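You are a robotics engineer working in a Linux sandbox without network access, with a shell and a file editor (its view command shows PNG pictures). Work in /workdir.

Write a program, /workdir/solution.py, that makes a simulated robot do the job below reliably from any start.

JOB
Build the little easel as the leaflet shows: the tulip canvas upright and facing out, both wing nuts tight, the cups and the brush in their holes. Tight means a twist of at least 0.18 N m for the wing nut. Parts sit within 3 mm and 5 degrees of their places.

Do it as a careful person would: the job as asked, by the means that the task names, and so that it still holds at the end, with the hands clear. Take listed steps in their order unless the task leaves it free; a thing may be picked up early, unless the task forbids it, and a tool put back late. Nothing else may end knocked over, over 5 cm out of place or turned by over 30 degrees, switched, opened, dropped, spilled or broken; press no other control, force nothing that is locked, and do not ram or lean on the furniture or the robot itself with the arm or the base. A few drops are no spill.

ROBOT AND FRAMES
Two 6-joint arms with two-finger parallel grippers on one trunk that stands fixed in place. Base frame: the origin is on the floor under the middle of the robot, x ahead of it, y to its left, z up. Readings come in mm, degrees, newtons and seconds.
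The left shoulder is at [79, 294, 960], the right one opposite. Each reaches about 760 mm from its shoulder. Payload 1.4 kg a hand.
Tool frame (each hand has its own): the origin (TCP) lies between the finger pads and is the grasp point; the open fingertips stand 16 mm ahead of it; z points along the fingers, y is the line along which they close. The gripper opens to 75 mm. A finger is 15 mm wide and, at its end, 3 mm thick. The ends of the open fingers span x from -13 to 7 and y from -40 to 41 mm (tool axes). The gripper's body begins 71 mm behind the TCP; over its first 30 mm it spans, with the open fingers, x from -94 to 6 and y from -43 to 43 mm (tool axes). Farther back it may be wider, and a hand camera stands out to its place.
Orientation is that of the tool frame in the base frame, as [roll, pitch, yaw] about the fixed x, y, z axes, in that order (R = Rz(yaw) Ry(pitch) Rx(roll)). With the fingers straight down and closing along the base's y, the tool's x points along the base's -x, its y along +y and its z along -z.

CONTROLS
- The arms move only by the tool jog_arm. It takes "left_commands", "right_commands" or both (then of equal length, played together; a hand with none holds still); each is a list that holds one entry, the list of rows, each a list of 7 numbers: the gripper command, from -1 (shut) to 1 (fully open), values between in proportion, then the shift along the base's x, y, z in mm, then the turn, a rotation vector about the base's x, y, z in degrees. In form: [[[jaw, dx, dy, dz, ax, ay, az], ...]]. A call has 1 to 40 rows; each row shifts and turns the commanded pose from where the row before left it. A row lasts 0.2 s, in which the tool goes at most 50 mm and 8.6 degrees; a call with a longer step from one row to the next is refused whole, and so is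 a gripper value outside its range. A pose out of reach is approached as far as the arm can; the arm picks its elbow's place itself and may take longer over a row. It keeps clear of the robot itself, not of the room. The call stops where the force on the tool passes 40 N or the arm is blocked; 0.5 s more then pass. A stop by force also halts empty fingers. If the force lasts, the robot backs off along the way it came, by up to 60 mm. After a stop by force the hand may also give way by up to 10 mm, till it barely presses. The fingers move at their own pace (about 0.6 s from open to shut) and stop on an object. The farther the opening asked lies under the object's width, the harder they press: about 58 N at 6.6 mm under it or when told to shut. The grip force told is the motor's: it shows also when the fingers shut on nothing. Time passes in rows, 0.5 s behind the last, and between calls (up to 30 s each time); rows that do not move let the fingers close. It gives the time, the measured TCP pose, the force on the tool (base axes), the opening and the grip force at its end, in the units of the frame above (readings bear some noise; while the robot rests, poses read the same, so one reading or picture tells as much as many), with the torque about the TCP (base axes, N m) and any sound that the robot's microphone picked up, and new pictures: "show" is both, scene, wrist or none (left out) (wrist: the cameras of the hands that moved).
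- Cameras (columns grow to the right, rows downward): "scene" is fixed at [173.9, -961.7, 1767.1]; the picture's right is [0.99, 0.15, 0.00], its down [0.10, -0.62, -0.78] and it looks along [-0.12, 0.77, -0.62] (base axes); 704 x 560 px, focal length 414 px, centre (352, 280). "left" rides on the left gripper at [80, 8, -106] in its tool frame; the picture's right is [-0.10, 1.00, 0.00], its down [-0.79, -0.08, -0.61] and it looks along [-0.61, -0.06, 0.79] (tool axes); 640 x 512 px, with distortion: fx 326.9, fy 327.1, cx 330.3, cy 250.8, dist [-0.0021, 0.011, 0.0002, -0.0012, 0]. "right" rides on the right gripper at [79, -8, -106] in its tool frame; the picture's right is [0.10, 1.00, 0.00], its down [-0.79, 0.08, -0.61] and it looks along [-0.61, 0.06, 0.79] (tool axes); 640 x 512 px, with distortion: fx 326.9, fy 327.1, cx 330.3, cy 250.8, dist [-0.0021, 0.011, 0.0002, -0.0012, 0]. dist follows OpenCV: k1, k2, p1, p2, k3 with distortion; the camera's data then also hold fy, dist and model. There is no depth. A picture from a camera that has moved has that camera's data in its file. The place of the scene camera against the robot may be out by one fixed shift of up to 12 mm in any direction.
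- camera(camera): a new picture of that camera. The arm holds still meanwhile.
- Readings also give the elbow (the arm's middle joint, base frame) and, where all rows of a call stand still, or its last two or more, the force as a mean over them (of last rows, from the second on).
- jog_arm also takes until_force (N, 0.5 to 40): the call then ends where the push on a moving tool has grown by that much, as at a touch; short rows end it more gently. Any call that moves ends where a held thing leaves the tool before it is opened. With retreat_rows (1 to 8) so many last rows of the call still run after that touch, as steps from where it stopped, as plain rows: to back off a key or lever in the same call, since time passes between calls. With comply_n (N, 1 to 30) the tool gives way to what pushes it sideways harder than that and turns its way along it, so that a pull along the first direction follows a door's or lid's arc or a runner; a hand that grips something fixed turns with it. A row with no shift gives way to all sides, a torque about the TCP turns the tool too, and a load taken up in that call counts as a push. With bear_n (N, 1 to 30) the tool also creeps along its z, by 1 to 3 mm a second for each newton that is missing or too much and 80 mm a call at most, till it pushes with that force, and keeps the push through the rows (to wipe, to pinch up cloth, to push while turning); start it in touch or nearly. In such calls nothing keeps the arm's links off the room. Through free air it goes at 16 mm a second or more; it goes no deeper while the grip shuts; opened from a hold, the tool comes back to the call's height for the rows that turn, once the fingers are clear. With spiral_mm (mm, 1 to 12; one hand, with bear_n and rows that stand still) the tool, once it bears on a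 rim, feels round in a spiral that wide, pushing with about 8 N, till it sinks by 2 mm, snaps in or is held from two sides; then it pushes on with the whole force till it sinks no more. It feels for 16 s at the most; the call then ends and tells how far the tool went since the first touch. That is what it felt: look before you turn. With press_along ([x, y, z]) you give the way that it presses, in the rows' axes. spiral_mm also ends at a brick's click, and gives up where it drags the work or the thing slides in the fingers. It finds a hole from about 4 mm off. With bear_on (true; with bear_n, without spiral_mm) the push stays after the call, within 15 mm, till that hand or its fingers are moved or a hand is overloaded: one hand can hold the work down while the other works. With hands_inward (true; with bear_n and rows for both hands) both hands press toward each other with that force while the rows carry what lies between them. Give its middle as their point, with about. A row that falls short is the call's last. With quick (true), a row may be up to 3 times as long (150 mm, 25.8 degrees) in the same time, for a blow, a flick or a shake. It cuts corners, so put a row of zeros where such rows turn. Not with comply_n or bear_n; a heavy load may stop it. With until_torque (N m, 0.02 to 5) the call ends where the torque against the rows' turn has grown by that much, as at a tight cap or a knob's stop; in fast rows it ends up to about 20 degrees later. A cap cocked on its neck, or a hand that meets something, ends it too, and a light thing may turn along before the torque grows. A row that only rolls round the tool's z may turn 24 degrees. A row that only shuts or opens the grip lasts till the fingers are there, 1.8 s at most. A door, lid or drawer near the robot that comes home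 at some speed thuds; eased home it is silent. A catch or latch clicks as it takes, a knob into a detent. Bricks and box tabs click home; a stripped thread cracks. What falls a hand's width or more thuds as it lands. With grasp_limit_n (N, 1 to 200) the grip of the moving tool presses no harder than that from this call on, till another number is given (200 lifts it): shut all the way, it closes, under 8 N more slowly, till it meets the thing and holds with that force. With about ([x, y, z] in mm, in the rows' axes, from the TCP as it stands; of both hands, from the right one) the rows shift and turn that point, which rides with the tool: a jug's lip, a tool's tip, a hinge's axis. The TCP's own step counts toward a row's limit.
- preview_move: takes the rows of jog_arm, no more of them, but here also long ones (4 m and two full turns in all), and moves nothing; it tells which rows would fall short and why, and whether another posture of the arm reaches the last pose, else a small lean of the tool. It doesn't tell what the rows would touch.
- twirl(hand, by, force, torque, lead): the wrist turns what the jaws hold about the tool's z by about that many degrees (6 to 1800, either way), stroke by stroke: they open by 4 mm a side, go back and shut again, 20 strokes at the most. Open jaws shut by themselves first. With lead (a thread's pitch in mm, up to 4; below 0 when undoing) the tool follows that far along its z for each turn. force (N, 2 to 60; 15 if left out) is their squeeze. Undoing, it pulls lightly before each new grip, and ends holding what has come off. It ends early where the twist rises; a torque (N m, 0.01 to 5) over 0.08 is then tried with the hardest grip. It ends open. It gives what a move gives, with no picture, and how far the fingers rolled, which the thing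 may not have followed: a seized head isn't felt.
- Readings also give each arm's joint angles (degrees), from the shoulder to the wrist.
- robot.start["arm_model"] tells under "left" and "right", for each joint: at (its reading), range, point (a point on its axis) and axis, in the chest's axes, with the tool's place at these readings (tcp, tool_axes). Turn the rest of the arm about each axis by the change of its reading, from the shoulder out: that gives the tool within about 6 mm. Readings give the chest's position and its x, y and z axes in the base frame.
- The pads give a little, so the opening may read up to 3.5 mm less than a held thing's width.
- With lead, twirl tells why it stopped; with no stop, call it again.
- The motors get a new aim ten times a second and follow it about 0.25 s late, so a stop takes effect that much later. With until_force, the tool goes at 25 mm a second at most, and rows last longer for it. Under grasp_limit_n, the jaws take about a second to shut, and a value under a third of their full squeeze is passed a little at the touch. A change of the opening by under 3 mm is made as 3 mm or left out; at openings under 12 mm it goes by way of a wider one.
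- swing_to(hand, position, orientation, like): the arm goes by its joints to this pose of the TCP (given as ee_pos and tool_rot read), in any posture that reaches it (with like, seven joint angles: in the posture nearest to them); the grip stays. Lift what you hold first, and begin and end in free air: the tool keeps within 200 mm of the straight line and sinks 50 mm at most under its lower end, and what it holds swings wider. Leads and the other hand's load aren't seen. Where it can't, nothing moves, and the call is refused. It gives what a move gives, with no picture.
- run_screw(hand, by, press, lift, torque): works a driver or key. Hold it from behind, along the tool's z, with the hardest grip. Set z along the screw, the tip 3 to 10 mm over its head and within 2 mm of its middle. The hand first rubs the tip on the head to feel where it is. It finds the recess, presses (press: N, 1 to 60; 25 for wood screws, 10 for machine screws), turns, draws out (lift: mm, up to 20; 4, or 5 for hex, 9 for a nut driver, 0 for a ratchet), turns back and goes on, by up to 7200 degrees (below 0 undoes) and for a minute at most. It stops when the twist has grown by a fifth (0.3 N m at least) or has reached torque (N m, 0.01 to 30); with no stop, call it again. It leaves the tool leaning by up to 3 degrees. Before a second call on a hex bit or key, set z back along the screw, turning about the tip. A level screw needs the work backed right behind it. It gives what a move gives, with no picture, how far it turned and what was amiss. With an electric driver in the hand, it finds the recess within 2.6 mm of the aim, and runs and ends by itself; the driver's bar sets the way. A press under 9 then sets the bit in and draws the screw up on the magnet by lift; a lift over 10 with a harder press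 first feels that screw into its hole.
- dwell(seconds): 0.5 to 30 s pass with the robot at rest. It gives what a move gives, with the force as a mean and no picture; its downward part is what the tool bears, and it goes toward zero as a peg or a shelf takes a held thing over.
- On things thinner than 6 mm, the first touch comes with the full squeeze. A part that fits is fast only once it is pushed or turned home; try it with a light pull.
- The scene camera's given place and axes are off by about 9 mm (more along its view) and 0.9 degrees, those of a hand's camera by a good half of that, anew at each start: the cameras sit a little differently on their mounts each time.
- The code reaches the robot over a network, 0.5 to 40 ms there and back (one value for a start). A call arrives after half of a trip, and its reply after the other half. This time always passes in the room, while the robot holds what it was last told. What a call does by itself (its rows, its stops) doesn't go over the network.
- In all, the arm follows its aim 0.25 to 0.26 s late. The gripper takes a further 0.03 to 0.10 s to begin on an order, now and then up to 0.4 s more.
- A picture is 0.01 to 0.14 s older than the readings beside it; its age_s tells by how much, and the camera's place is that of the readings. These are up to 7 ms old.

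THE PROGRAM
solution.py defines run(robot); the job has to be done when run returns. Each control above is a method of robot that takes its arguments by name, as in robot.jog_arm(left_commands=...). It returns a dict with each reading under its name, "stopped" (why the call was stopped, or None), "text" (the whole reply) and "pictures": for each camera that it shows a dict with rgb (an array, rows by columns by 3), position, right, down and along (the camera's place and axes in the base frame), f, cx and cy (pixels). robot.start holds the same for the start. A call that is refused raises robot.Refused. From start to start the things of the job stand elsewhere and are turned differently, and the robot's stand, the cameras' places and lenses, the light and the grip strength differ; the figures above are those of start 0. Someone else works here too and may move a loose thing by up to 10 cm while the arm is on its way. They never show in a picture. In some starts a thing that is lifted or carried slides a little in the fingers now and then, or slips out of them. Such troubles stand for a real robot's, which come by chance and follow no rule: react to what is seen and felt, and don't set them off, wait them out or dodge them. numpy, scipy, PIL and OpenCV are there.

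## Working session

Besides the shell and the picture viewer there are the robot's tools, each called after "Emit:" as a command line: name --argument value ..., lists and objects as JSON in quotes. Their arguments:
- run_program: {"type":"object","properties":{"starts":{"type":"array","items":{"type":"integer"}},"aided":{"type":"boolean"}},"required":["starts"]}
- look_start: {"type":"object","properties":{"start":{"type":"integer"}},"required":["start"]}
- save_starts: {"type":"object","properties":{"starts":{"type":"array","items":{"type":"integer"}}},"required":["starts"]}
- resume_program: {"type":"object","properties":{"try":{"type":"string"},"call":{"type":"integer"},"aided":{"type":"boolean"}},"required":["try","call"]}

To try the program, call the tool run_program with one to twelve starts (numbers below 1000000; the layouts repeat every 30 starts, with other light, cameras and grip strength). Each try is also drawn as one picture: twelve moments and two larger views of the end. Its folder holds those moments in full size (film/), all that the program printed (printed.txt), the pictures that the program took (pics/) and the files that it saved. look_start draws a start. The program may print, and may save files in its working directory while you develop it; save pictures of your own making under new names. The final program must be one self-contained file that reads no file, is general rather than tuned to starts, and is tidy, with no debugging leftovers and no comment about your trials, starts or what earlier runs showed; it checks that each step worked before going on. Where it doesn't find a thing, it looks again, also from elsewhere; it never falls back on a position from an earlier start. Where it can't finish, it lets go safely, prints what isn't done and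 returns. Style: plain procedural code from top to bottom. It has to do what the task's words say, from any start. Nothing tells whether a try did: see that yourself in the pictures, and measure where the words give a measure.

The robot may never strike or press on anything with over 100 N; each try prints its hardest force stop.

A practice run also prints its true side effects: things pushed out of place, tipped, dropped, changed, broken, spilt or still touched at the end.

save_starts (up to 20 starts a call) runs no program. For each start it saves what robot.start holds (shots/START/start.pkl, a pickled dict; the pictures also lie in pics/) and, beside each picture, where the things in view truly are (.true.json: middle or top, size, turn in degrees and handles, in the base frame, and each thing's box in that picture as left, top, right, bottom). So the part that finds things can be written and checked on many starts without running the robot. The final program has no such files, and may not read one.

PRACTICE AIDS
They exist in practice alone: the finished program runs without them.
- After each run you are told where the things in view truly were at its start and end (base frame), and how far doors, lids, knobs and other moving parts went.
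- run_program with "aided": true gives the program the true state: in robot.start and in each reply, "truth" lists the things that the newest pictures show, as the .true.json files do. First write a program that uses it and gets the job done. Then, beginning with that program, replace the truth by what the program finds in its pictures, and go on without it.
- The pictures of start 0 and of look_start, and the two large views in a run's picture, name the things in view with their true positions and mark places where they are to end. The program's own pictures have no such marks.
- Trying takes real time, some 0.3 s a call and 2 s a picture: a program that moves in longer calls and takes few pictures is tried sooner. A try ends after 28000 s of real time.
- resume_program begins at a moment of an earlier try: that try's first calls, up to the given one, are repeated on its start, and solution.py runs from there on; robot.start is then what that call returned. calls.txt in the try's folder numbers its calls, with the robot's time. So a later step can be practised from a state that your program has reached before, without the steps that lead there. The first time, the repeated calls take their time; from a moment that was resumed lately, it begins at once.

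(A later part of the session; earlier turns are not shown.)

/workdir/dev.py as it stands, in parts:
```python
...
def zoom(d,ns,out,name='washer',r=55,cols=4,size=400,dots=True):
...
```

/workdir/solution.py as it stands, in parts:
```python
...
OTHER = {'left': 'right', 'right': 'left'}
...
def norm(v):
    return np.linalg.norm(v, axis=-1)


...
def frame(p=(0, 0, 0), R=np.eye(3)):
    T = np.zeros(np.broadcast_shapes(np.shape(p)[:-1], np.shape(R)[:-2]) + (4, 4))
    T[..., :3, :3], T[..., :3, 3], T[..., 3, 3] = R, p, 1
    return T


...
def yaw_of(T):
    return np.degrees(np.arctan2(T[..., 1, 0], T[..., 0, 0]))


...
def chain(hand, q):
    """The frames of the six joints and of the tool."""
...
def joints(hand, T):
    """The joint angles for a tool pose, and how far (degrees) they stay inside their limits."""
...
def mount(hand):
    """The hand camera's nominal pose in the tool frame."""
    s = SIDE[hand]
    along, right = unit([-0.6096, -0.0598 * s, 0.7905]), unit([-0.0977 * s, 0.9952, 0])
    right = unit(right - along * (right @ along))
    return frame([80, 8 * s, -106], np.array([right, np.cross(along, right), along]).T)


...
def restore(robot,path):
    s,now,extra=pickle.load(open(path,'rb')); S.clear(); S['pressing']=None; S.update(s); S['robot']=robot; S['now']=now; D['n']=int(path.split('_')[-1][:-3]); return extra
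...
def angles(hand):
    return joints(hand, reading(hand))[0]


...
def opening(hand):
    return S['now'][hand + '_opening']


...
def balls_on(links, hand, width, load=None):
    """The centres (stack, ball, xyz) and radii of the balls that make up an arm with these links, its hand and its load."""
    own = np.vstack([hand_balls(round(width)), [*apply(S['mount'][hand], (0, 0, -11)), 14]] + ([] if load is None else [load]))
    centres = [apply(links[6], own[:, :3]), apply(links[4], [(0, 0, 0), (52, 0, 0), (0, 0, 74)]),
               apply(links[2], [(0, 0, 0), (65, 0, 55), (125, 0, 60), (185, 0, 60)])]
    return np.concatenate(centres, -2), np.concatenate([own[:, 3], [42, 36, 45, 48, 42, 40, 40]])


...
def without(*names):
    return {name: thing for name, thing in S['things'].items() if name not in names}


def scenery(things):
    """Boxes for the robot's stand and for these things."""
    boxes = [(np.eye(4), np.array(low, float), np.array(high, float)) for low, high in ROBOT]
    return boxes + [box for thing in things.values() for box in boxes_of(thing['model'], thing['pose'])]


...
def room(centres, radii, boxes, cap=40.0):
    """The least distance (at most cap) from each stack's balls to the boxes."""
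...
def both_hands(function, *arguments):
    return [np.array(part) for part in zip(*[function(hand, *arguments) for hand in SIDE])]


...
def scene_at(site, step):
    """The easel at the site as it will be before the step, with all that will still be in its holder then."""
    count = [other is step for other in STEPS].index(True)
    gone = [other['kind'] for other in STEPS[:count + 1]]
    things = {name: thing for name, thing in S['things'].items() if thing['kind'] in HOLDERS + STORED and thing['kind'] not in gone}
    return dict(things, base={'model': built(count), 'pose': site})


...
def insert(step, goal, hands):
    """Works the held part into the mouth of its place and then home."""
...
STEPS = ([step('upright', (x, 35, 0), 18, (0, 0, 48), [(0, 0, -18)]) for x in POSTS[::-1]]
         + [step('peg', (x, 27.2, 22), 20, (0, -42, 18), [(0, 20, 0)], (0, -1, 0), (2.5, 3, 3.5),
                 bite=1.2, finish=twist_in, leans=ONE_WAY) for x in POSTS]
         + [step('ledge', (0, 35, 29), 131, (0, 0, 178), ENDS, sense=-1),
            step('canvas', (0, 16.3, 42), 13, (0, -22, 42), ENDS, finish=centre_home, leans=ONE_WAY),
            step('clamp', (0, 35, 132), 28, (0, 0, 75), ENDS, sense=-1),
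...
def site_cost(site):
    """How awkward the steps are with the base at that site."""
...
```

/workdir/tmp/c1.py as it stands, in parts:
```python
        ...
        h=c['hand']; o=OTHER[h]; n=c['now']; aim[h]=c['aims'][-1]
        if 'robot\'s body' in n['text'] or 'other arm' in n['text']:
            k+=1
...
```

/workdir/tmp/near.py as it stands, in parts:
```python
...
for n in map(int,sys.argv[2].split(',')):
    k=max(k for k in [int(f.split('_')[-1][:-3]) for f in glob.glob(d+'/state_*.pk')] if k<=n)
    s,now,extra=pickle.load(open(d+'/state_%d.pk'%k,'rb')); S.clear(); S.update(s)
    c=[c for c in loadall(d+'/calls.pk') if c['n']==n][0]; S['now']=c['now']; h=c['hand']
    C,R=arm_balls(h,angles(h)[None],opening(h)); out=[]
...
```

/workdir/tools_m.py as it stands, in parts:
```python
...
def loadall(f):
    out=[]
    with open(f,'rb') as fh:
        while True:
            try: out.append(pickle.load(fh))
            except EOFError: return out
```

```bash
cd /workdir; cat src/models.py; cat win.sh; cat tmp/track.py; cat tmp/ed1.py; ls runs | tail -12; df -h /workdir | tail -1
```

```text
def mount(hand):
    """The hand camera's nominal pose in the tool frame."""
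    s = SIDE[hand]
    along, right = unit([-0.6096, -0.0598 * s, 0.7905]), unit([-0.0977 * s, 0.9952, 0])
    right = unit(right - along * (right @ along))
    return frame([80, 8 * s, -106], np.array([right, np.cross(along, right), along]).T)


def finger_edges(hand, opening):
    """The fingers' outline as the hand's own camera sees it."""
    both = [[(5.4, 3.14, 14), (5.4, 7.55, -11), (5.6, 22.75, -48)], [(5.5, 0.3, 15.3), (6, 2.7, 15.3)],
            [(1.5, 0, 15.3), (-5, 0, 16.15), (-13.7, 0, 7), (-19.9, 0.1, 0), (-30.1, 0.85, -11), (-39.9, 1.5, -22)]]
    one = [[(-39.9, 1.5, -22), (-51.4, 2.2, -35)], [(3.5, 24.93, -61.6), (-14.5, 24.8, -61.7)]]
    other = [[(3.55, 24.8, -54), (3.3, 24.95, -70)], [(5, -29, -62.85), (5, -8, -62.85)]]
    return shape(2.5, *[outline((np.array(line) + [0, opening / 2, 0]) * [1, s * SIDE[hand], 1], False)
                        for s, lines in ((-1, both + one), (1, both + other)) for line in lines])


@functools.lru_cache(200)
def gripper(opening):
    """The hand as convex bodies in the tool frame."""
    levels = [(16, -5, 3), (-11, -30, 7.6), (-35, -51.5, 17.5), (-48, -66, 23), (-62, -94, 25), (-76, -94, 25)]
    solids = []
    for s in (-1, 1):
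        for pair in zip(levels, levels[1:]):
            solids.append(solid([(x, s * (opening / 2 + y), z) for z, back, thick in pair for x in (back, 5.6) for y in (0, thick)]))
    solids += block(-94, 6, -44, 44, -100, -62.5)['solids'] + block(-90, -12, -32, 32, -200, -100)['solids']
    return {'solids': solids}


@functools.lru_cache(200)
def bulky(opening, hand):
    """The hand with its camera and wrist, as it hides things from the other camera."""
    y = 8 * SIDE[hand]
    extra = block(68, 108, y - 18, y + 18, -138, -92)['solids'] + block(-12, 70, y - 14, y + 14, -136, -108)['solids']
    return {'solids': gripper(opening)['solids'] + extra + block(-130, 0, -45, 45, -290, -135)['solids'], 'margin': 1.2}


POSTS = (-55.0, 55.0)
BASE = shape(4, block(-125, 125, -80, 80, -23, 0), *[window(x - 6.25, x + 6.25, 28.75, 41.25, 0) for x in POSTS],
             ring((-45, -50, 0), 17.5), ring((45, -50, 0), 17.5), ring((103, -48, 0), 5.55))
UPRIGHT = shape(2, block(-5.7, 5.7, -5.8, 5.8, -18, 0), block(-7.7, 7.7, -23.7, 23.7, 0.2, 7.6), block(-7.8, 7.8, -7.8, 7.8, 0.2, 159.9),
                rod((0, 0, 160), (0, 0, 183), 2.7, ()), ring((0, -7.85, 22), 3.7, (0, 1, 0)), ring((0, 7.85, 22), 3.7, (0, 1, 0)))
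PEG = shape(1.2, block(-6.8, 6.8, -21.9, 0, -6.8, 6.8), rod((0, 0, 0), (0, 20, 0), 2.8, (1,)))
LEDGE = shape(3, block(-94.9, 94.9, -12, 15.1, 0.3, 25.8), block(-94.9, 94.9, -35.6, -25.4, 0.3, 25.8),
              {'solids': block(-94.9, 94.9, -35, 15, 0.3, 13)['solids']}, window(-94.9, 94.9, -25.4, -12, 13),
              *[window(x - 8.55, x + 8.55, -8.55, 8.55, 25.8) for x in POSTS])
CLAMP = shape(3, block(-71.9, 71.9, -42.6, 13.5, 0.3, 11.8), *[window(x - 8.7, x + 8.7, -8.7, 8.7, 11.8) for x in POSTS])
CROSSBAR = shape(3, block(-71.9, 71.9, -10.9, 10.9, 0.5, 11.8), *[ring((x, 0, 11.8), 3.64) for x in POSTS])
WING = np.array([(7, 2), (13, 5), (15, 13), (14, 15.7), (11, 16.5), (8, 14), (7, 10)])
NUT = shape(1, rod((0, 0, 0), (0, 0, 9.5), 6.9), ring((0, 0, 9.5), 3.14),
            *[prism([(s * x, -1.75, z) for x, z in WING], (0, 3.5, 0)) for s in (-1, 1)])
WASHER = shape(1, rod((0, 0, 0), (0, 0, 2), 10), ring((0, 0, 2), 3.4))
CUP = shape(2, rod((0, 0, 0), (0, 0, 42), 16.5), ring((0, 0, 42), 14.5))
BRUSH = shape(2, rod((0, 0, 0), (0, 0, 82), 4.8), {'solids': rod((0, 0, 82), (0, 0, 130), 4.5)['solids']})
CANVAS = shape(3, block(-75, 75, -6, 6, 0, 90))
STAND = shape(3, block(-50, 50, -21, -7, 0, 18), block(-50, 50, 7, 21, 0, 18), {'solids': block(-72, 72, -12, 12, 0, 5)['solids']})
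RACK = shape(2, block(-22, 22, -20, 20, 0, 30), block(-22, 22, -120, -20, 0, 8), block(-18, 18, -60.3, -49.7, 8, 16),
             block(-18, 18, -105.3, -94.7, 8, 16), {'solids': block(-12, 12, -142, 42, 0, 6)['solids']})
#!/bin/bash
# ./win.sh DIR a b [drop] [max]
awk -F'[][]' -v a=$2 -v b=$3 '$2>=a && $2<=b' runs/$1/log.txt | grep -vE "TRUTH|fit (base|mate|leaflet)|out of reach|anchored|calibrate|${4:-zzzz}" | cut -c1-135 | head -${5:-40}
# python tmp/track.py DIR regex [from] [to] [thr]: true pose in the base frame, when it changes
import sys; sys.path.insert(0,'/workdir')
from dev import *
import re
d='runs/'+sys.argv[1]; a=int(sys.argv[3]) if len(sys.argv)>3 else 0; b=int(sys.argv[4]) if len(sys.argv)>4 else 1e9; thr=float(sys.argv[5]) if len(sys.argv)>5 else 1.5
last={}; W=None; n=0
for v in loadall(d+'/views.pk'):
    tr=v.get('truth') or []
    for t in tr:
        if t['name']=='easel base': W=shift(*t['centre'])@shift(z=13)@rz(t['yaw'])
    if not a<=v['n']<=b or W is None: continue
    for t in tr:
        if re.search(sys.argv[2],t['name']):
            p=np.array([*t['centre'],t['yaw']]) if t['name']=='easel base' else np.array([*apply(inv(W),t['centre']),t['tilt']])
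            L=last.setdefault(t['name'],[])
            if not any(np.abs(p-o).max()<thr for o in L[-(1 if t['name'] in('easel base','tulip canvas','canvas ledge','canvas clamp','red paintbrush','easel crossbar') else 3):]):
                L.append(p); n+=1
                if n<60: print(v['n'],t['name'],p.round(1))
import re
def sub(path, old, new, count=1):
    s=open(path).read()
    assert s.count(old)>=1, (path, old[:60])
    assert count!=1 or s.count(old)==1, ('many', path, old[:60])
    open(path,'w').write(s.replace(old,new))
def cut(path, start, end, new=''):
    s=open(path).read(); i=s.index(start); j=s.index(end,i) if end else len(s)
    open(path,'w').write(s[:i]+new+s[j:])
W,J,F,C,P='src/work.py','src/job.py','src/find.py','src/ctl.py','src/plan.py'
043_start98
044_start0
045_start120
045_start124
045_start129
045_start133
045_start138
045_start141
045_start142
045_start144
045_start145
045_start147
/dev/vda        252G  8.5G   73G  11% /
```

```bash
cd /workdir; ./win.sh 045_start145 300 480 "locate|sites|watch|leans" 90
```

```text
[302]   settle [2.81 1.83 0.15] [ 2.28  1.62 -0.01] [ 1.52  1.62 -0.14]
[303] entered? 3 -0.05 [-2.64  1.61  1.09]
[306]   settle [ 0.78 -0.15  1.91] [0.87 0.03 0.9 ]
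[308] easel moved [-9.69 -0.51 -3.81]
[308]   fit held peg 1 n 35 sup 0.77 [ 0.02  0.07 -0.45 -0.01  0.48  0.05]
[308]   fit peg 1 n 97 sup 0.78 [ 0.41  3.76 -1.33  0.46  0.32 -0.13]
[308] line_up [-0.15  2.51 -3.55  0.17  0.15  0.01 -0.03  0.13  0.04 -0.47  0.09 -0.04] [0.36 0.48 0.27 0.63 0.61 0.62]
[311]   settle [-0.98 -1.35 -0.69] [-0.97 -1.43 -0.58] [-0.88 -1.3  -0.56]
[312] entered? 4 1.64 [-4.05  1.91  1.4 ]
[314]   settle [0.02 0.71 0.59]
[316] easel moved [-8.71  1.12 -2.57]
[316]   fit held peg 1 n 36 sup 0.64 [-0.09  0.   -0.53 -0.01  0.16  0.01]
[316]   fit peg 1 n 91 sup 0.78 [ 1.36  1.99 -0.73 -0.06  0.12 -1.04]
[316] line_up [-0.11  2.18 -3.62  0.02  0.13 -0.24  0.05 -0.01  0.23 -0.35  0.02 -0.13] [0.37 0.47 0.27 0.66 0.61 0.61]
[319]   settle [ 1.    1.76 -0.24] [ 0.93  1.78 -0.57] [ 0.79  1.63 -0.31]
[320] entered? 5 0.46 [-2.66  1.89  0.9 ]
[322]   settle [ 1.06 -0.04  1.21]
[324] easel moved [-6.99  0.85 -2.42]
[324]   fit held peg 1 n 35 sup 0.69 [-0.09  0.01 -0.45 -0.01  0.32  0.02]
[324]   fit peg 1 n 82 sup 0.73 [ 0.14  3.49 -1.13 -0.49  0.1  -0.6 ]
[324] line_up [-0.07  2.   -3.83 -0.09  0.06 -0.17  0.03  0.21  0.07 -0.64  0.03 -0.08] [0.38 0.49 0.27 0.63 0.61 0.61]
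[327]   settle [-2.67 -1.78 -0.55] [-2.43 -1.63 -0.64] [-2.46 -1.48 -0.96]
[328] entered? 6 2.82 [-4.82  1.76 -0.46]
[330]   settle [-0.29  0.09  0.56]
[332] easel moved [-8.11  1.87 -2.47]
[332]   fit held peg 1 n 34 sup 0.69 [-0.11  0.06 -0.4  -0.01  0.36  0.04]
[332]   fit peg 1 n 75 sup 0.79 [-0.31  2.84 -0.98 -0.28  0.13  0.03]
[332] line_up [-0.56  2.05 -4.05 -0.09  0.08 -0.01 -0.04  0.16  0.12 -0.55  0.06 -0.02] [0.38 0.48 0.27 0.64 0.62 0.63]
[335]   settle [ 1.86  1.87 -0.41] [ 1.26  2.02 -0.92] [ 0.97  1.99 -0.94]
[336] entered? 7 0.78 [-2.57  1.98  1.42]
[338]   settle [ 1.06 -0.43  1.12]
[340] easel moved [-5.83  1.15 -2.27]
[340]   fit held peg 1 n 33 sup 0.67 [-0.1  -0.   -0.45 -0.    0.3   0.  ]
[340]   fit peg 1 n 89 sup 0.77 [ 0.53  4.11 -0.98 -0.36 -0.29 -0.14]
[340] line_up [-1.09  2.42 -4.13 -0.14 -0.01 -0.04  0.03  0.36  0.16 -0.45 -0.05 -0.02] [0.39 0.43 0.27 0.64 0.61 0.62]
[342]   settle [ 5.35 -1.97 -1.28]
[343] TROUBLE the left hand was held up 
[351] slide plan 6.12 [355.15 -38.12 377.54 -59.02 400.   -80.  ] [] [('right', 31, np.float64(5.0))]
[357]   settle [-0.66  0.17  5.86]
[358] TROUBLE the right hand was held up 
[359] slide plan 9.68 [353.27 -35.67 376.63 -57.83 400.   -80.  ] [] [('right', 31, np.float64(8.5))]
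[365]   settle [0.95 0.33 4.7 ] [1.06 0.65 4.1 ] [1.06 0.65 4.1 ]
[367]   settle [ 1.26  0.64 10.3 ]
[368] TROUBLE the right hand was held up 
[369] slide plan 8.44 [352.81 -35.17 375.82 -58.21 400.   -80.  ] [] [('right', 19, np.float64(4.7)), ('left', 13, np.float64(2.5))]
[375]   settle [1.05 1.63 2.02] [0.75 1.34 0.72] [0.17 0.02 0.11]
[378]   settle [0.91 0.25 1.51] [0.   1.27 1.42] [0.73 1.08 1.42]
[379] gripped base 62.1 50.7 [1.7  0.41 2.88]
[380] TROUBLE the fingers missed the base 
[385] slide plan 11.05 [351.42 -33.77 375.7  -56.88 400.   -80.  ] [] [('right', 24, np.float64(7.4)), ('left', 8, np.float64(2.5))]
[390]   settle [0.75 1.36 1.39] [ 0.44 -0.14  0.79]
[393]   settle [0.58 0.2  1.69] [0.48 0.52 1.8 ] [0.5  1.05 1.21]
[394] gripped base 61.2 47.0 [ 1.44 -0.01  3.59]
[395] TROUBLE the fingers missed the base 
[400] slide plan 10.54 [350.9  -34.2  375.45 -57.1  400.   -80.  ] [] [('right', 14, np.float64(6.6)), ('left', 18, np.float64(2.8))]
[407]   settle [0.43 1.64 2.69] [-0.37  0.31  0.27]
[409]   settle [0.25 0.94 0.26] [-0.2  -0.39 -0.25]
[410] gripped base 61.8 49.0 [1.34 0.38 1.93]
[411] TROUBLE the fingers missed the base 
[416] slide plan 13.29 [350.84 -35.15 375.41 -57.57 400.   -80.  ] [] [('right', 16, np.float64(9.5)), ('left', 16, np.float64(2.6))]
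[421]   settle [0.55 0.64 1.04]
[423]   settle [0.26 0.96 1.13] [0.47 0.03 0.21]
[424] gripped base 60.0 48.9 [1.28 0.19 2.8 ]
[429]   settle [-5.07  8.4   5.48] [-4.93  8.17  5.35] [-4.81  7.95  5.03] [-4.38  7.54  4.92]
[431] slid [-4.53  8.71  4.2   1.1   0.81  1.03]
[434] slide plan 3.77 [370.88 -48.86 385.42 -64.41 400.   -80.  ] [] [('left', 31, np.float64(2.8))]
[442]   settle [-0.47 -1.29  1.82] [ 0.5  -0.88  2.02] [0.09 0.23 0.12]
[445]   settle [0.18 1.24 0.85] [-0.84  1.04 -1.06] [-0.02  0.14 -0.76]
[446] gripped base 56.4 52.2 [ 0.07 -0.38  0.43]
[451]   settle [-4.41  5.15  3.53] [-6.11  3.32  3.94] [-4.76  4.51  3.69] [-4.87  4.43  3.27]
[453] slid [-5.14  4.45  2.17  0.72  1.27  0.15]
[458]   fit study n 178 sup 0.8 [-1.09 -0.01  2.24 -0.47  0.34  0.19]
[460]   fit study n 226 sup 0.8 [ 2.26  1.59 -0.37 -0.16  0.17  0.13]
[462]   fit study n 257 sup 0.88 [ 0.4  -0.95  2.18 -0.49  0.42 -0.39]
[465]   fit study n 220 sup 0.84 [-0.83  0.14  0.26  0.03  0.15  0.16]
[467]   fit study n 189 sup 0.78 [-0.6   0.32 -0.43  0.62  0.71 -0.1 ]
[469]   fit study n 276 sup 0.74 [-0.45 -0.83  1.04  0.13  0.31 -0.15]
[470]   fit placed peg 1 n 0 sup 0.0 [ -0.   -19.61  -0.    -0.    -0.    -0.  ]
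[470] placed peg 1 left 0.0 0 0.0 [ -0.   -19.61  -0.  ] 0.0
[471]   fit placed peg 1 n 140 sup 0.78 [  0.27 -18.31   0.05   0.92  -0.15   1.85]
[471] placed peg 1 right 0.69 140 0.78 [  0.27 -18.31   0.05] 0.16
[471] pinch [inf inf]
[471] TROUBLE there is no room to press the peg 1 home 
[473]   fit placed peg 1 n 0 sup 0.0 [ -0.   -19.61  -0.    -0.    -0.    -0.  ]
[473] placed peg 1 left 0.0 0 0.0 [ -0.   -19.61  -0.  ] 0.0
[474]   fit placed peg 1 n 137 sup 0.84 [ -0.13 -18.49  -0.1    0.85   1.16   1.85]
[474] placed peg 1 right 0.55 137 0.84 [ -0.13 -18.49  -0.1 ] 0.11
[474] pinch [inf inf]
[474] TROUBLE there is no room to press the peg 1 home 
[476]   fit placed peg 1 n 0 sup 0.0 [ -0.   -19.61  -0.    -0.    -0.    -0.  ]
```

```bash
cd /workdir; export OMP_NUM_THREADS=1; python tmp/track.py 045_start145 "easel base|peg" 200 480 2
```

```text
202 easel base [404. -40. 753. -81.]
202 ledge peg [-440.   143.6  -19.     0. ]
202 ledge peg [-52.5   1.2  23.    1. ]
210 ledge peg [-54.9  11.8  22.    1. ]
211 ledge peg [-442.4  135.9  -19.     0. ]
214 ledge peg [-54.5  14.7  22.    1. ]
236 ledge peg [-55.9  26.   22.    0. ]
265 ledge peg [ 53.8 -12.6  41.    0. ]
269 ledge peg [56.   3.2 25.   0. ]
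275 ledge peg [55.3 12.4 22.   0. ]
275 ledge peg [-56.1  25.   22.    0. ]
289 easel base [402. -41. 753. -83.]
289 ledge peg [54.7 10.4 23.   0. ]
298 easel base [391. -42. 753. -86.]
307 easel base [384. -41. 753. -88.]
315 easel base [376. -40. 753. -91.]
323 easel base [369. -39. 753. -93.]
331 easel base [360. -37. 753. -96.]
339 easel base [355. -36. 753. -98.]
339 ledge peg [54.5  7.7 23.   0. ]
354 easel base [352. -36. 753. -99.]
416 easel base [350. -35. 753. -99.]
434 easel base [372. -48. 753. -98.]
434 ledge peg [57.3  9.1 22.   1. ]
434 ledge peg [-55.1  25.6  22.    0. ]
456 easel base [393. -73. 753. -99.]
```

```bash
cd /workdir; ./win.sh 045_start145 236 303 "locate|sites|leans" 70; grep -n "sites" runs/045_start145/log.txt | cut -c1-400
```

```text
[236] easel moved [2.13 2.02 0.28]
[236]   fit placed peg 2 n 81 sup 0.89 [ 0.51 -0.41  0.35  0.26  0.29 -1.11]
[236] placed peg 2 left 0.63 81 0.89 [ 0.51 -0.41  0.35] 0.82
[236] === MOVE ledge right 14.36 0.0 [ 407.4  -380.38]
[239]   fit ledge n 222 sup 0.91 [ 0.74 -1.32  0.36 -0.09  0.1  -0.15]
[242]   settle [ 0.3  -1.74  1.28] [ 0.5  -0.52  0.79]
[243]   settle [-0.6   0.18  0.68]
[244] gripped ledge 50.4 54.3 [-0.28 -0.32  0.3 ]
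[245] lifted [-3.35 -0.09 -4.48 -0.04  0.36  0.01]
[247]   settle [-0.57 -0.08  1.3 ]
[250] === FIT peg 1 left 5.4
[253]   fit peg 1 n 116 sup 0.9 [-2.34  2.25 -3.01  0.02  0.08 -2.04]
[257]   settle [1.62 0.2  3.07] [ 1.33 -0.4   1.58] [ 0.24 -0.98  0.44]
[259]   settle [-0.73  0.35  0.78] [-0.54  0.05  0.77]
[260] gripped peg 1 12.9 54.1 [0.06 0.25 1.19]
[261] lifted [-1.   -1.45 -4.97 -0.42 -0.01 -0.21]
[264] watch 8 [0.88 0.93] [ 388.92 -258.83  839.94]
[266] easel moved [-1.23 -2.62 -0.5 ]
[266]   fit held peg 1 n 33 sup 0.97 [-0.06  0.01 -0.29 -0.01  0.62  0.02]
[266]   fit peg 1 n 120 sup 0.63 [-0.88  1.04 -1.32  0.8  -0.28  0.13]
[266] line_up [ 0.78 -0.13 -2.9   0.43 -0.05  0.12 -0.02 -0.33  0.03 -0.64 -0.02  0.01] [0.49 0.54 0.33 0.56 0.59 0.53]
[268]   settle [0.42 0.84 2.2 ] [ 1.57 -1.29  2.94]
[270]   fit held peg 1 n 37 sup 0.64 [-0.06 -0.07 -0.29 -0.01  0.56 -0.03]
[270]   fit peg 1 n 109 sup 0.74 [-0.83  1.83 -0.71 -0.05  0.14 -0.22]
[270] line_up [ 0.23 -0.02 -2.11 -0.03  0.24 -0.39  0.08 -0.08  0.   -0.69  0.   -0.01] [0.33 0.55 0.26 0.55 0.5  0.53]
[271]   settle [ 1.08  0.22 -0.61]
[272] entered? 0 -3.94 [1.23 0.37 1.52]
[276]   fit held peg 1 n 37 sup 0.67 [-0.02 -0.01 -0.53 -0.    0.22 -0.  ]
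[276]   fit peg 1 n 102 sup 0.51 [ 0.56 -5.16 -0.03 -0.29 -0.33 -0.62]
[276] line_up [ 0.34 -3.86 -2.35  0.07 -0.17 -0.16 -0.01 -1.45  0.17 -0.72 -0.04 -0.08] [0.34 0.65 0.26 0.59 0.55 0.58]
[276] twisted 2.5 1.18 [-18.58  -3.03   0.44]
[279]   settle [ 4.58 -1.33  0.9 ] [ 4.12 -1.22  1.06]
[281]   fit held peg 1 n 33 sup 0.84 [-0.05 -0.01 -0.37 -0.01  0.49  0.01]
[281]   fit peg 1 n 112 sup 0.56 [ 2.42 -4.38 -0.04 -0.22 -0.28 -0.21]
[281] line_up [-1.47 -1.29 -2.61  0.1   0.01 -0.13  0.   -1.06  0.02 -0.91 -0.03 -0.04] [0.37 0.55 0.27 0.57 0.61 0.56]
[284]   settle [ 4.64  2.87 -0.75] [ 3.96  2.61 -0.97] [ 2.45  2.33 -0.57]
[285] entered? 1 0.34 [-3.08  0.08  0.3 ]
[288]   settle [ 2.47 -0.34  1.79] [ 1.55 -0.4   1.3 ]
[290] easel moved [-3.51 -1.28 -1.18]
[290]   fit held peg 1 n 36 sup 0.75 [-0.   -0.   -0.45 -0.    0.42 -0.  ]
[290]   fit peg 1 n 95 sup 0.61 [ 0.24  2.87 -0.98  0.28 -0.3   0.03]
[290] line_up [-0.67  2.53 -3.41  0.1  -0.03  0.01  0.03  0.04  0.1  -0.42 -0.05 -0.01] [0.38 0.62 0.28 0.62 0.61 0.63]
[293]   settle [-2.95 -3.32 -0.46] [-2.69 -3.14 -0.27] [-2.46 -3.15 -0.28]
[294] entered? 2 2.84 [-5.57  0.41  0.67]
[297]   settle [-1.5  -0.77  1.24] [-1.41 -0.47  0.65]
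[299] easel moved [-7.79 -0.07 -1.64]
[299]   fit held peg 1 n 36 sup 0.73 [ 0.01  0.02 -0.46 -0.01  0.45  0.01]
[299]   fit peg 1 n 102 sup 0.69 [ 0.94  5.15 -1.5   0.45 -0.16  0.17]
[299] line_up [-1.02  5.22 -3.4   0.23  0.06  0.09  0.03  0.46  0.03 -0.42 -0.02 -0.01] [0.37 0.51 0.27 0.63 0.61 0.61]
[302]   settle [2.81 1.83 0.15] [ 2.28  1.62 -0.01] [ 1.52  1.62 -0.14]
[303] entered? 3 -0.05 [-2.64  1.61  1.09]
926:[44] sites [400. -40.] -80: 61.1 [385. -60.] -90: 61.6 [415. -60.] -70: inf [385. -40.] -110: 62.4 [415. -20.] -100: 62.4 [430. -40.] -90: 63.3 [400. -40.] -70: 64.0 [385. -60.] -80: 64.7 [400. -80.] -80: 65.1
1288:[351] sites [400. -40.] -90: 56.5 [415. -20.] -90: 56.6 [400.   0.] -90: 56.8 [415. -60.] -90: 56.7 [415.  20.] -90: 57.3 [400. -80.] -100: 56.2 [385. -20.] -90: 57.5 [400.  40.] -90: 57.6
```

```bash
cd /workdir; export OMP_NUM_THREADS=1; grep -n "^def show_fits" -A32 dev.py; grep -n "^def zoom" -A28 dev.py
```

```text
65:def show_fits(d,ns,out='tmp/a.png',cols=3,size=480,pad=25,crop=True):
66-    fs=loadall(d+'/fits.pk'); vs={v['n']:v for v in run_views(d)}; ims=[]
67-    for n in ns:
68-        im=cv2.imread(vs[n]['file']); own=[f for f in fs if f['n']==n]
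69-        a=np.vstack([f['uv'] for f in own]+[np.zeros((0,2))])
70-        c=(max(0,int(a[:,0].min()-pad)),max(0,int(a[:,1].min()-pad)),int(a[:,0].max()+pad),int(a[:,1].max()+pad)) if len(a) and crop else (0,0,640,512)
71-        im=im[c[1]:c[3],c[0]:c[2]]; sc=size/max(im.shape[:2]); im=cv2.resize(im,None,fx=sc,fy=sc,interpolation=cv2.INTER_CUBIC)
72-        for k,f in enumerate(own):
73-            for u,v in (f['uv']-c[:2]+0.5)*sc-0.5: cv2.circle(im,(int(u*8),int(v*8)),6,((255,255,0),(255,0,255),(0,255,0),(0,0,255))[k%4],-1,cv2.LINE_AA,3)
74-        im=np.ascontiguousarray(im[::-1,::-1]); cv2.putText(im,'%d %s'%(n,vs[n]['hand'][0]),(3,14),0,0.5,(0,255,255),1); ims.append(im)
75-    montage(ims,out,cols)
76-
77-def zoom(d,ns,out,name='washer',r=55,cols=4,size=400,dots=True):
78-    fs=loadall(d+'/fits.pk'); vs={v['n']:v for v in run_views(d)}; ims=[]
79-    for n in ns:
80-        if n not in vs: continue
81-        im=cv2.imread(vs[n]['file']); own=[f for f in fs if f['n']==n]
82-        k=[f for f in own if name in f['name'] and len(f['uv'])]
83-        if not k: continue
84-        c=k[-1]['uv'].mean(0); rr=max(r,np.ptp(k[-1]['uv'],axis=0).max()*1.1); c0=np.maximum(c-rr,0).astype(int)
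85-        im=im[c0[1]:int(c[1]+rr),c0[0]:int(c[0]+rr)]; sc=size/max(im.shape[:2]); im=cv2.resize(im,None,fx=sc,fy=sc,interpolation=cv2.INTER_CUBIC)
86-        for j,f in enumerate(own*dots):
87-            for u,v in (f['uv']-c0+0.5)*sc-0.5: cv2.circle(im,(int(u*8),int(v*8)),8,((255,255,0),(255,0,255),(0,255,0),(0,0,255))[j%4],-1,cv2.LINE_AA,3)
88-        im=np.ascontiguousarray(im[::-1,::-1]); cv2.putText(im,'%d %s'%(n,vs[n]['hand'][0]),(3,14),0,0.5,(0,255,255),1); ims.append(im)
89-    montage(ims,out,cols)
77:def zoom(d,ns,out,name='washer',r=55,cols=4,size=400,dots=True):
78-    fs=loadall(d+'/fits.pk'); vs={v['n']:v for v in run_views(d)}; ims=[]
79-    for n in ns:
80-        if n not in vs: continue
81-        im=cv2.imread(vs[n]['file']); own=[f for f in fs if f['n']==n]
82-        k=[f for f in own if name in f['name'] and len(f['uv'])]
83-        if not k: continue
84-        c=k[-1]['uv'].mean(0); rr=max(r,np.ptp(k[-1]['uv'],axis=0).max()*1.1); c0=np.maximum(c-rr,0).astype(int)
85-        im=im[c0[1]:int(c[1]+rr),c0[0]:int(c[0]+rr)]; sc=size/max(im.shape[:2]); im=cv2.resize(im,None,fx=sc,fy=sc,interpolation=cv2.INTER_CUBIC)
86-        for j,f in enumerate(own*dots):
87-            for u,v in (f['uv']-c0+0.5)*sc-0.5: cv2.circle(im,(int(u*8),int(v*8)),8,((255,255,0),(255,0,255),(0,255,0),(0,0,255))[j%4],-1,cv2.LINE_AA,3)
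88-        im=np.ascontiguousarray(im[::-1,::-1]); cv2.putText(im,'%d %s'%(n,vs[n]['hand'][0]),(3,14),0,0.5,(0,255,255),1); ims.append(im)
89-    montage(ims,out,cols)
```

```bash
cd /workdir; export OMP_NUM_THREADS=1; python -c "
from dev import *
zoom('runs/045_start145',[270,276,281,290,299,308],'tmp/a.png','peg',70,3,420)"
```

```text
(no output)
```

View /workdir/tmp/a.png

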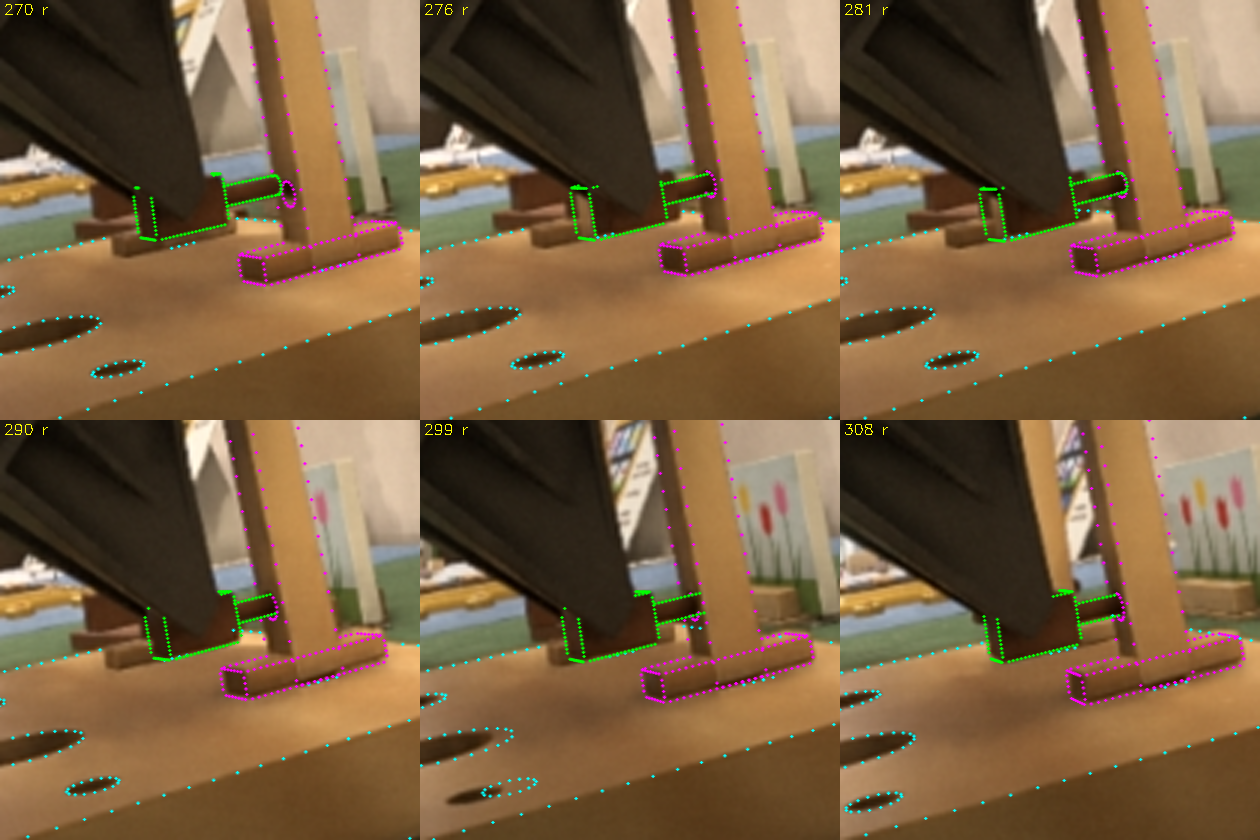

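```bash
cd /workdir; export OMP_NUM_THREADS=1; ls runs/045_start145/state_* | tr '\n' ' ' | sed 's/runs.045_start145.state_//g'; echo; cat > tmp/p1.py <<'E'
import sys; sys.path.insert(0,'/workdir')
from dev import *
import solution as s
s.restore(None,'runs/045_start145/state_469.pk')
S=s.S; step=s.STEPS[S['done']]
print(S['done'],S['riding'] and 1,S['unchecked'],{k:np.round([*t['pose'][:2,3],s.yaw_of(t['pose'])]).tolist() for k,t in S['things'].items()})
print('all',s.both_hands(s.pinch_costs,step,S['things'])[0])
for n in S['things']:
    if n!='base': 
        c=s.both_hands(s.pinch_costs,step,s.without(n))[0]
        if np.isfinite(c).any(): print(n,c)
W=S['things']['base']['pose']
print('scene',s.both_hands(s.pinch_costs,step,s.scene_at(W,step))[0], s.site_cost(W), S['home'][:2,3])
E
python tmp/p1.py; grep -n "!!" runs/045_start145/log.txt | awk -F'[][]' '$2>=350 && $2<=370' | cut -c1-330 | head -4
```

```text
103.pk 119.pk 121.pk 138.pk 151.pk 152.pk 168.pk 183.pk 184.pk 199.pk 219.pk 236.pk 250.pk 266.pk 343.pk 351.pk 358.pk 359.pk 368.pk 369.pk 380.pk 381.pk 385.pk 395.pk 396.pk 400.pk 411.pk 412.pk 416.pk 434.pk 44.pk 456.pk 469.pk 471.pk 472.pk 474.pk 475.pk 477.pk 478.pk 61.pk 64.pk 65.pk 68.pk 87.pk 
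3 1 peg 1 {'leaflet': [687.0, 2.0, -93.0], 'rack': [565.0, -229.0, 0.0], 'brush': [565.0, -229.0, 0.0], 'washer 1': [565.0, -284.0, 0.0], 'washer 2': [565.0, -329.0, 0.0], 'clamp': [500.0, 293.0, -77.0], 'crossbar': [615.0, -429.0, 85.0], 'stand': [575.0, 212.0, 90.0], 'canvas': [575.0, 212.0, -90.0], 'cup 1': [313.0, -226.0, -90.0], 'cup 2': [400.0, -457.0, 165.0], 'nut 1': [271.0, -47.0, 156.0], 'nut 2': [494.0, -551.0, -171.0], 'ledge': [407.0, -380.0, -143.0], 'base': [395.0, -74.0, -100.0]}
all [inf inf]
cup 1 [ inf 3.51]
scene [ inf 3.51] 48.624234319860534 [394.86 -75.55]
1291:[356] !! right None ["right hand out of reach, approached as far as the arm can: row 2 (row 2: the arm would meet the robot's body; short by 4.0 mm and 0.0 degrees)"]
1299:[366] !! right None ["right hand out of reach, approached as far as the arm can: row 1 (row 1: the arm would meet the robot's body; short by 8.0 mm and 0.0 degrees)"]
```

```bash
cd /workdir; export OMP_NUM_THREADS=1; cat tmp/near.py; cat > tmp/p2.py <<'E'
import sys; sys.path.insert(0,'/workdir')
from dev import *
import solution as s, glob
for d in sorted(glob.glob('runs/045_*')):
    sts=sorted(int(f.split('_')[-1][:-3]) for f in glob.glob(d+'/state_*.pk'))
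    for c in loadall(d+'/calls.pk'):
        t=c['now']['text']
        if "would meet" in t:
            s.restore(None,d+'/state_%d.pk'%max([k for k in sts if k<=c['n']] or [sts[0]])); s.S['now']=c['now']; h=c['hand']
            q=s.angles(h); cen,rad=s.balls_on(s.chain(h,q[None]),h,c['now'][h+'_opening'])
            ds=np.array([[s.room(cen[:,[k]],rad[[k]],[b],99)[0] for k in range(len(rad))] for b in s.scenery({})])
            b,k=np.unravel_index(ds.argmin(),ds.shape)
            o=s.OTHER[h]; c2,r2=s.balls_on(s.chain(o,s.angles(o)[None]),o,75)
            dd=(s.norm(cen[0][:,None]-c2[0][None])-rad[:,None]-r2[None]).min()
            print(d[-3:],c['n'],h,q.round(0),'box',b,'ball',k-len(rad),cen[0,k].round(0),rad[k],round(ds.min(),1),'other arm',round(dd),t[t.index('would meet'):][11:50])
E
python tmp/p2.py | head -30
```

```text
# python tmp/near.py DIR n1,n2 : nearest things to the arm at those calls
exec(open('/workdir/sim.py').read().split("if __name__")[0])
from tools_m import loadall
d='runs/'+sys.argv[1]
import glob
for n in map(int,sys.argv[2].split(',')):
    k=max(k for k in [int(f.split('_')[-1][:-3]) for f in glob.glob(d+'/state_*.pk')] if k<=n)
    s,now,extra=pickle.load(open(d+'/state_%d.pk'%k,'rb')); S.clear(); S.update(s)
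    c=[c for c in loadall(d+'/calls.pk') if c['n']==n][0]; S['now']=c['now']; h=c['hand']
    C,R=arm_balls(h,angles(h)[None],opening(h)); out=[]
    things=dict(S['things']); boxes={n:boxes_of(t['model'],t['pose']) for n,t in things.items()}; boxes['robot']=scenery({}); boxes['other']=arm_boxes(OTHER[h],angles(OTHER[h]))
    for name,b in boxes.items():
        r=room(C[0][:,None],np.zeros(1),b,200)-R; i=r.argmin(); out.append((round(r[i],1),name,'ball',apply(inv(tool(h)),C[0][i]).round(0).tolist(),R[i],'at',C[0][i].round(0).tolist()))
    print(n,h,'tcp',tool(h)[:3,3].round(0),'base',S['things']['base']['pose'][:2,3].round(0),round(float(yaw_of(S['things']['base']['pose']))))
    for o in sorted(out)[:3]: print('   ',*o)
145 341 left [ 67.  40. 102.   8. 134.  49.] box 0 ball -8 [191. -74. 809.] 14.0 8 other arm 109 the robot's body; short by 4.0 mm and 3
145 344 left [ 67.  39. 103.   7. 135.  50.] box 0 ball -8 [190. -76. 808.] 14.0 7 other arm 111 the robot's body; short by 3.0 mm and 0
145 356 right [ 51.  29. 115.  26. 108.  61.] box 0 ball -8 [184.  -0. 857.] 14.0 2 other arm 332 the robot's body; short by 4.0 mm and 0
145 366 right [ 51.  29. 115.  25. 108.  61.] box 0 ball -8 [185.   0. 855.] 14.0 3 other arm 333 the robot's body; short by 8.0 mm and 0
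```

```bash
cd /workdir; export OMP_NUM_THREADS=1; cat > tmp/p3.py <<'E'
import sys; sys.path.insert(0,'/workdir')
from dev import *
import solution as s, glob
s.restore(None,'runs/045_start145/state_469.pk'); s.S['mount']={h:s.mount(h) for h in s.SIDE}
out=[]
for d in sorted(glob.glob('runs/04*')+glob.glob('runs/03*')):
    if not os.path.exists(d+'/calls.pk'): continue
    cs=loadall(d+'/calls.pk')
    for h in s.SIDE:
        own=[c for c in cs if c['hand']==h]
        if not own: continue
        Ts=np.array([s.frame(c['now'][h+'_ee_pos'], s.Rotation.from_euler('xyz',c['now'][h+'_tool_rot'],degrees=True).as_matrix()) for c in own])
        q=s.joints(h,Ts)[0]; cen,rad=s.balls_on(s.chain(h,q),h,50)
        box=s.scenery({})
        cam=s.room(cen[:,[-8]],rad[[-8]],box,99); rest=s.room(np.delete(cen,-8,1),np.delete(rad,-8),box,99)
        for c,a,b,p in zip(own,cam,rest,cen[:,-8]):
            m='would meet' in c['now']['text']
            if a<14 and (a<b or not m): out.append((round(a,1),round(b,1),m,d[5:],c['n'],p.round(0).tolist()))
seen=set()
for o in sorted(out):
    k=(o[3],o[2],o[4]//15)
    if k not in seen: seen.add(k); print(o)
E
python tmp/p3.py | head -40
```

```text
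(np.int64(-7), np.int64(28), True, '043_start98', 1006, [174.0, -3.0, 865.0])
(np.int64(-7), np.int64(28), True, '043_start98', 1020, [174.0, -3.0, 865.0])
(np.int64(-7), np.int64(28), True, '043_start98', 1036, [174.0, -3.0, 865.0])
(np.int64(-7), np.int64(28), True, '043_start98', 1050, [174.0, -3.0, 865.0])
(np.int64(-7), np.int64(28), True, '043_start98', 1066, [174.0, -3.0, 865.0])
(np.int64(-7), np.int64(28), True, '043_start98', 1080, [174.0, -3.0, 865.0])
(np.int64(-7), np.int64(28), True, '043_start98', 1096, [174.0, -3.0, 865.0])
(np.int64(-7), np.int64(28), True, '043_start98', 1110, [174.0, -3.0, 865.0])
(np.int64(-7), np.int64(28), True, '043_start98', 1126, [174.0, -3.0, 865.0])
(np.int64(-7), np.int64(28), True, '043_start98', 1142, [174.0, -3.0, 865.0])
(np.int64(-7), np.int64(28), True, '043_start98', 1158, [174.0, -3.0, 865.0])
(np.int64(-7), np.int64(28), True, '043_start98', 1170, [174.0, -3.0, 865.0])
(np.int64(-7), np.int64(29), True, '043_start98', 1000, [175.0, -3.0, 865.0])
(np.int64(-5), np.int64(29), True, '043_start98', 1317, [177.0, -3.0, 864.0])
(np.int64(-5), np.int64(29), True, '043_start98', 1323, [177.0, -3.0, 864.0])
(np.int64(-5), np.int64(29), True, '043_start98', 1335, [177.0, -3.0, 864.0])
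(np.int64(-5), np.int64(29), True, '043_start98', 1351, [177.0, -3.0, 864.0])
(np.int64(-5), np.int64(29), True, '043_start98', 1365, [177.0, -3.0, 864.0])
(np.int64(-5), np.int64(29), True, '043_start98', 1381, [177.0, -3.0, 864.0])
(np.int64(-5), np.int64(29), True, '043_start98', 1395, [177.0, -3.0, 864.0])
(np.int64(-5), np.int64(32), False, '043_start98', 988, [173.0, -3.0, 872.0])
(np.int64(-4), np.int64(29), True, '043_start98', 1227, [177.0, -3.0, 864.0])
(np.int64(-4), np.int64(30), True, '043_start98', 1205, [178.0, -4.0, 863.0])
(np.int64(-4), np.int64(30), True, '043_start98', 1231, [177.0, -3.0, 864.0])
(np.int64(-4), np.int64(30), True, '043_start98', 1245, [177.0, -3.0, 864.0])
(np.int64(-4), np.int64(30), True, '043_start98', 1261, [177.0, -3.0, 864.0])
(np.int64(-4), np.int64(30), True, '043_start98', 1275, [177.0, -3.0, 864.0])
(np.int64(-4), np.int64(30), True, '043_start98', 1291, [177.0, -3.0, 864.0])
(np.int64(-4), np.int64(32), True, '045_start145', 356, [178.0, -10.0, 861.0])
(np.int64(-4), np.int64(33), False, '043_start98', 1591, [174.0, 1.0, 872.0])
(np.int64(-3), np.int64(3), False, '039_start5', 231, [144.0, 398.0, 875.0])
(np.int64(-3), np.int64(32), False, '045_start145', 363, [179.0, -10.0, 860.0])
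(np.int64(-3), np.int64(32), True, '045_start145', 366, [179.0, -10.0, 859.0])
(np.int64(-2), np.int64(23), True, '042_start23', 913, [179.0, 65.0, 847.0])
(np.int64(-1), np.int64(36), False, '043_start98', 1201, [174.0, -2.0, 875.0])
(np.int64(0), np.int64(20), False, '043_start98', 1793, [182.0, -62.0, 841.0])
(np.int64(0), np.int64(20), True, '043_start98', 1796, [182.0, -62.0, 841.0])
(np.int64(0), np.int64(20), True, '043_start98', 1800, [182.0, -62.0, 841.0])
(np.int64(0), np.int64(20), True, '043_start98', 1816, [182.0, -62.0, 841.0])
(np.int64(0), np.int64(20), True, '043_start98', 1830, [182.0, -62.0, 841.0])Exception ignored on flushing sys.stdout:
BrokenPipeError: [Errno 32] Broken pipe
```

```bash
cd /workdir; export OMP_NUM_THREADS=1; python tmp/p3.py | grep -v start98 | sed 's/np.int64//g' | awk -F'[(),]' '{print}' | grep True | tail -12;  python tmp/p3.py | grep start98 | sed 's/np.int64//g' | grep True | tail -3
```

```text
((-4), (32), True, '045_start145', 356, [178.0, -10.0, 861.0])
((-3), (32), True, '045_start145', 366, [179.0, -10.0, 859.0])
((-2), (23), True, '042_start23', 913, [179.0, 65.0, 847.0])
((0), (22), True, '042_start23', 917, [181.0, 62.0, 844.0])
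((0), (26), True, '042_start23', 931, [182.0, 69.0, 852.0])
((5), (22), True, '045_start145', 344, [187.0, -76.0, 808.0])
((0), (20), True, '043_start98', 1830, [182.0, -62.0, 841.0])
((0), (20), True, '043_start98', 1846, [183.0, -63.0, 841.0])
((3), (28), True, '043_start98', 1860, [186.0, -22.0, 828.0])
```

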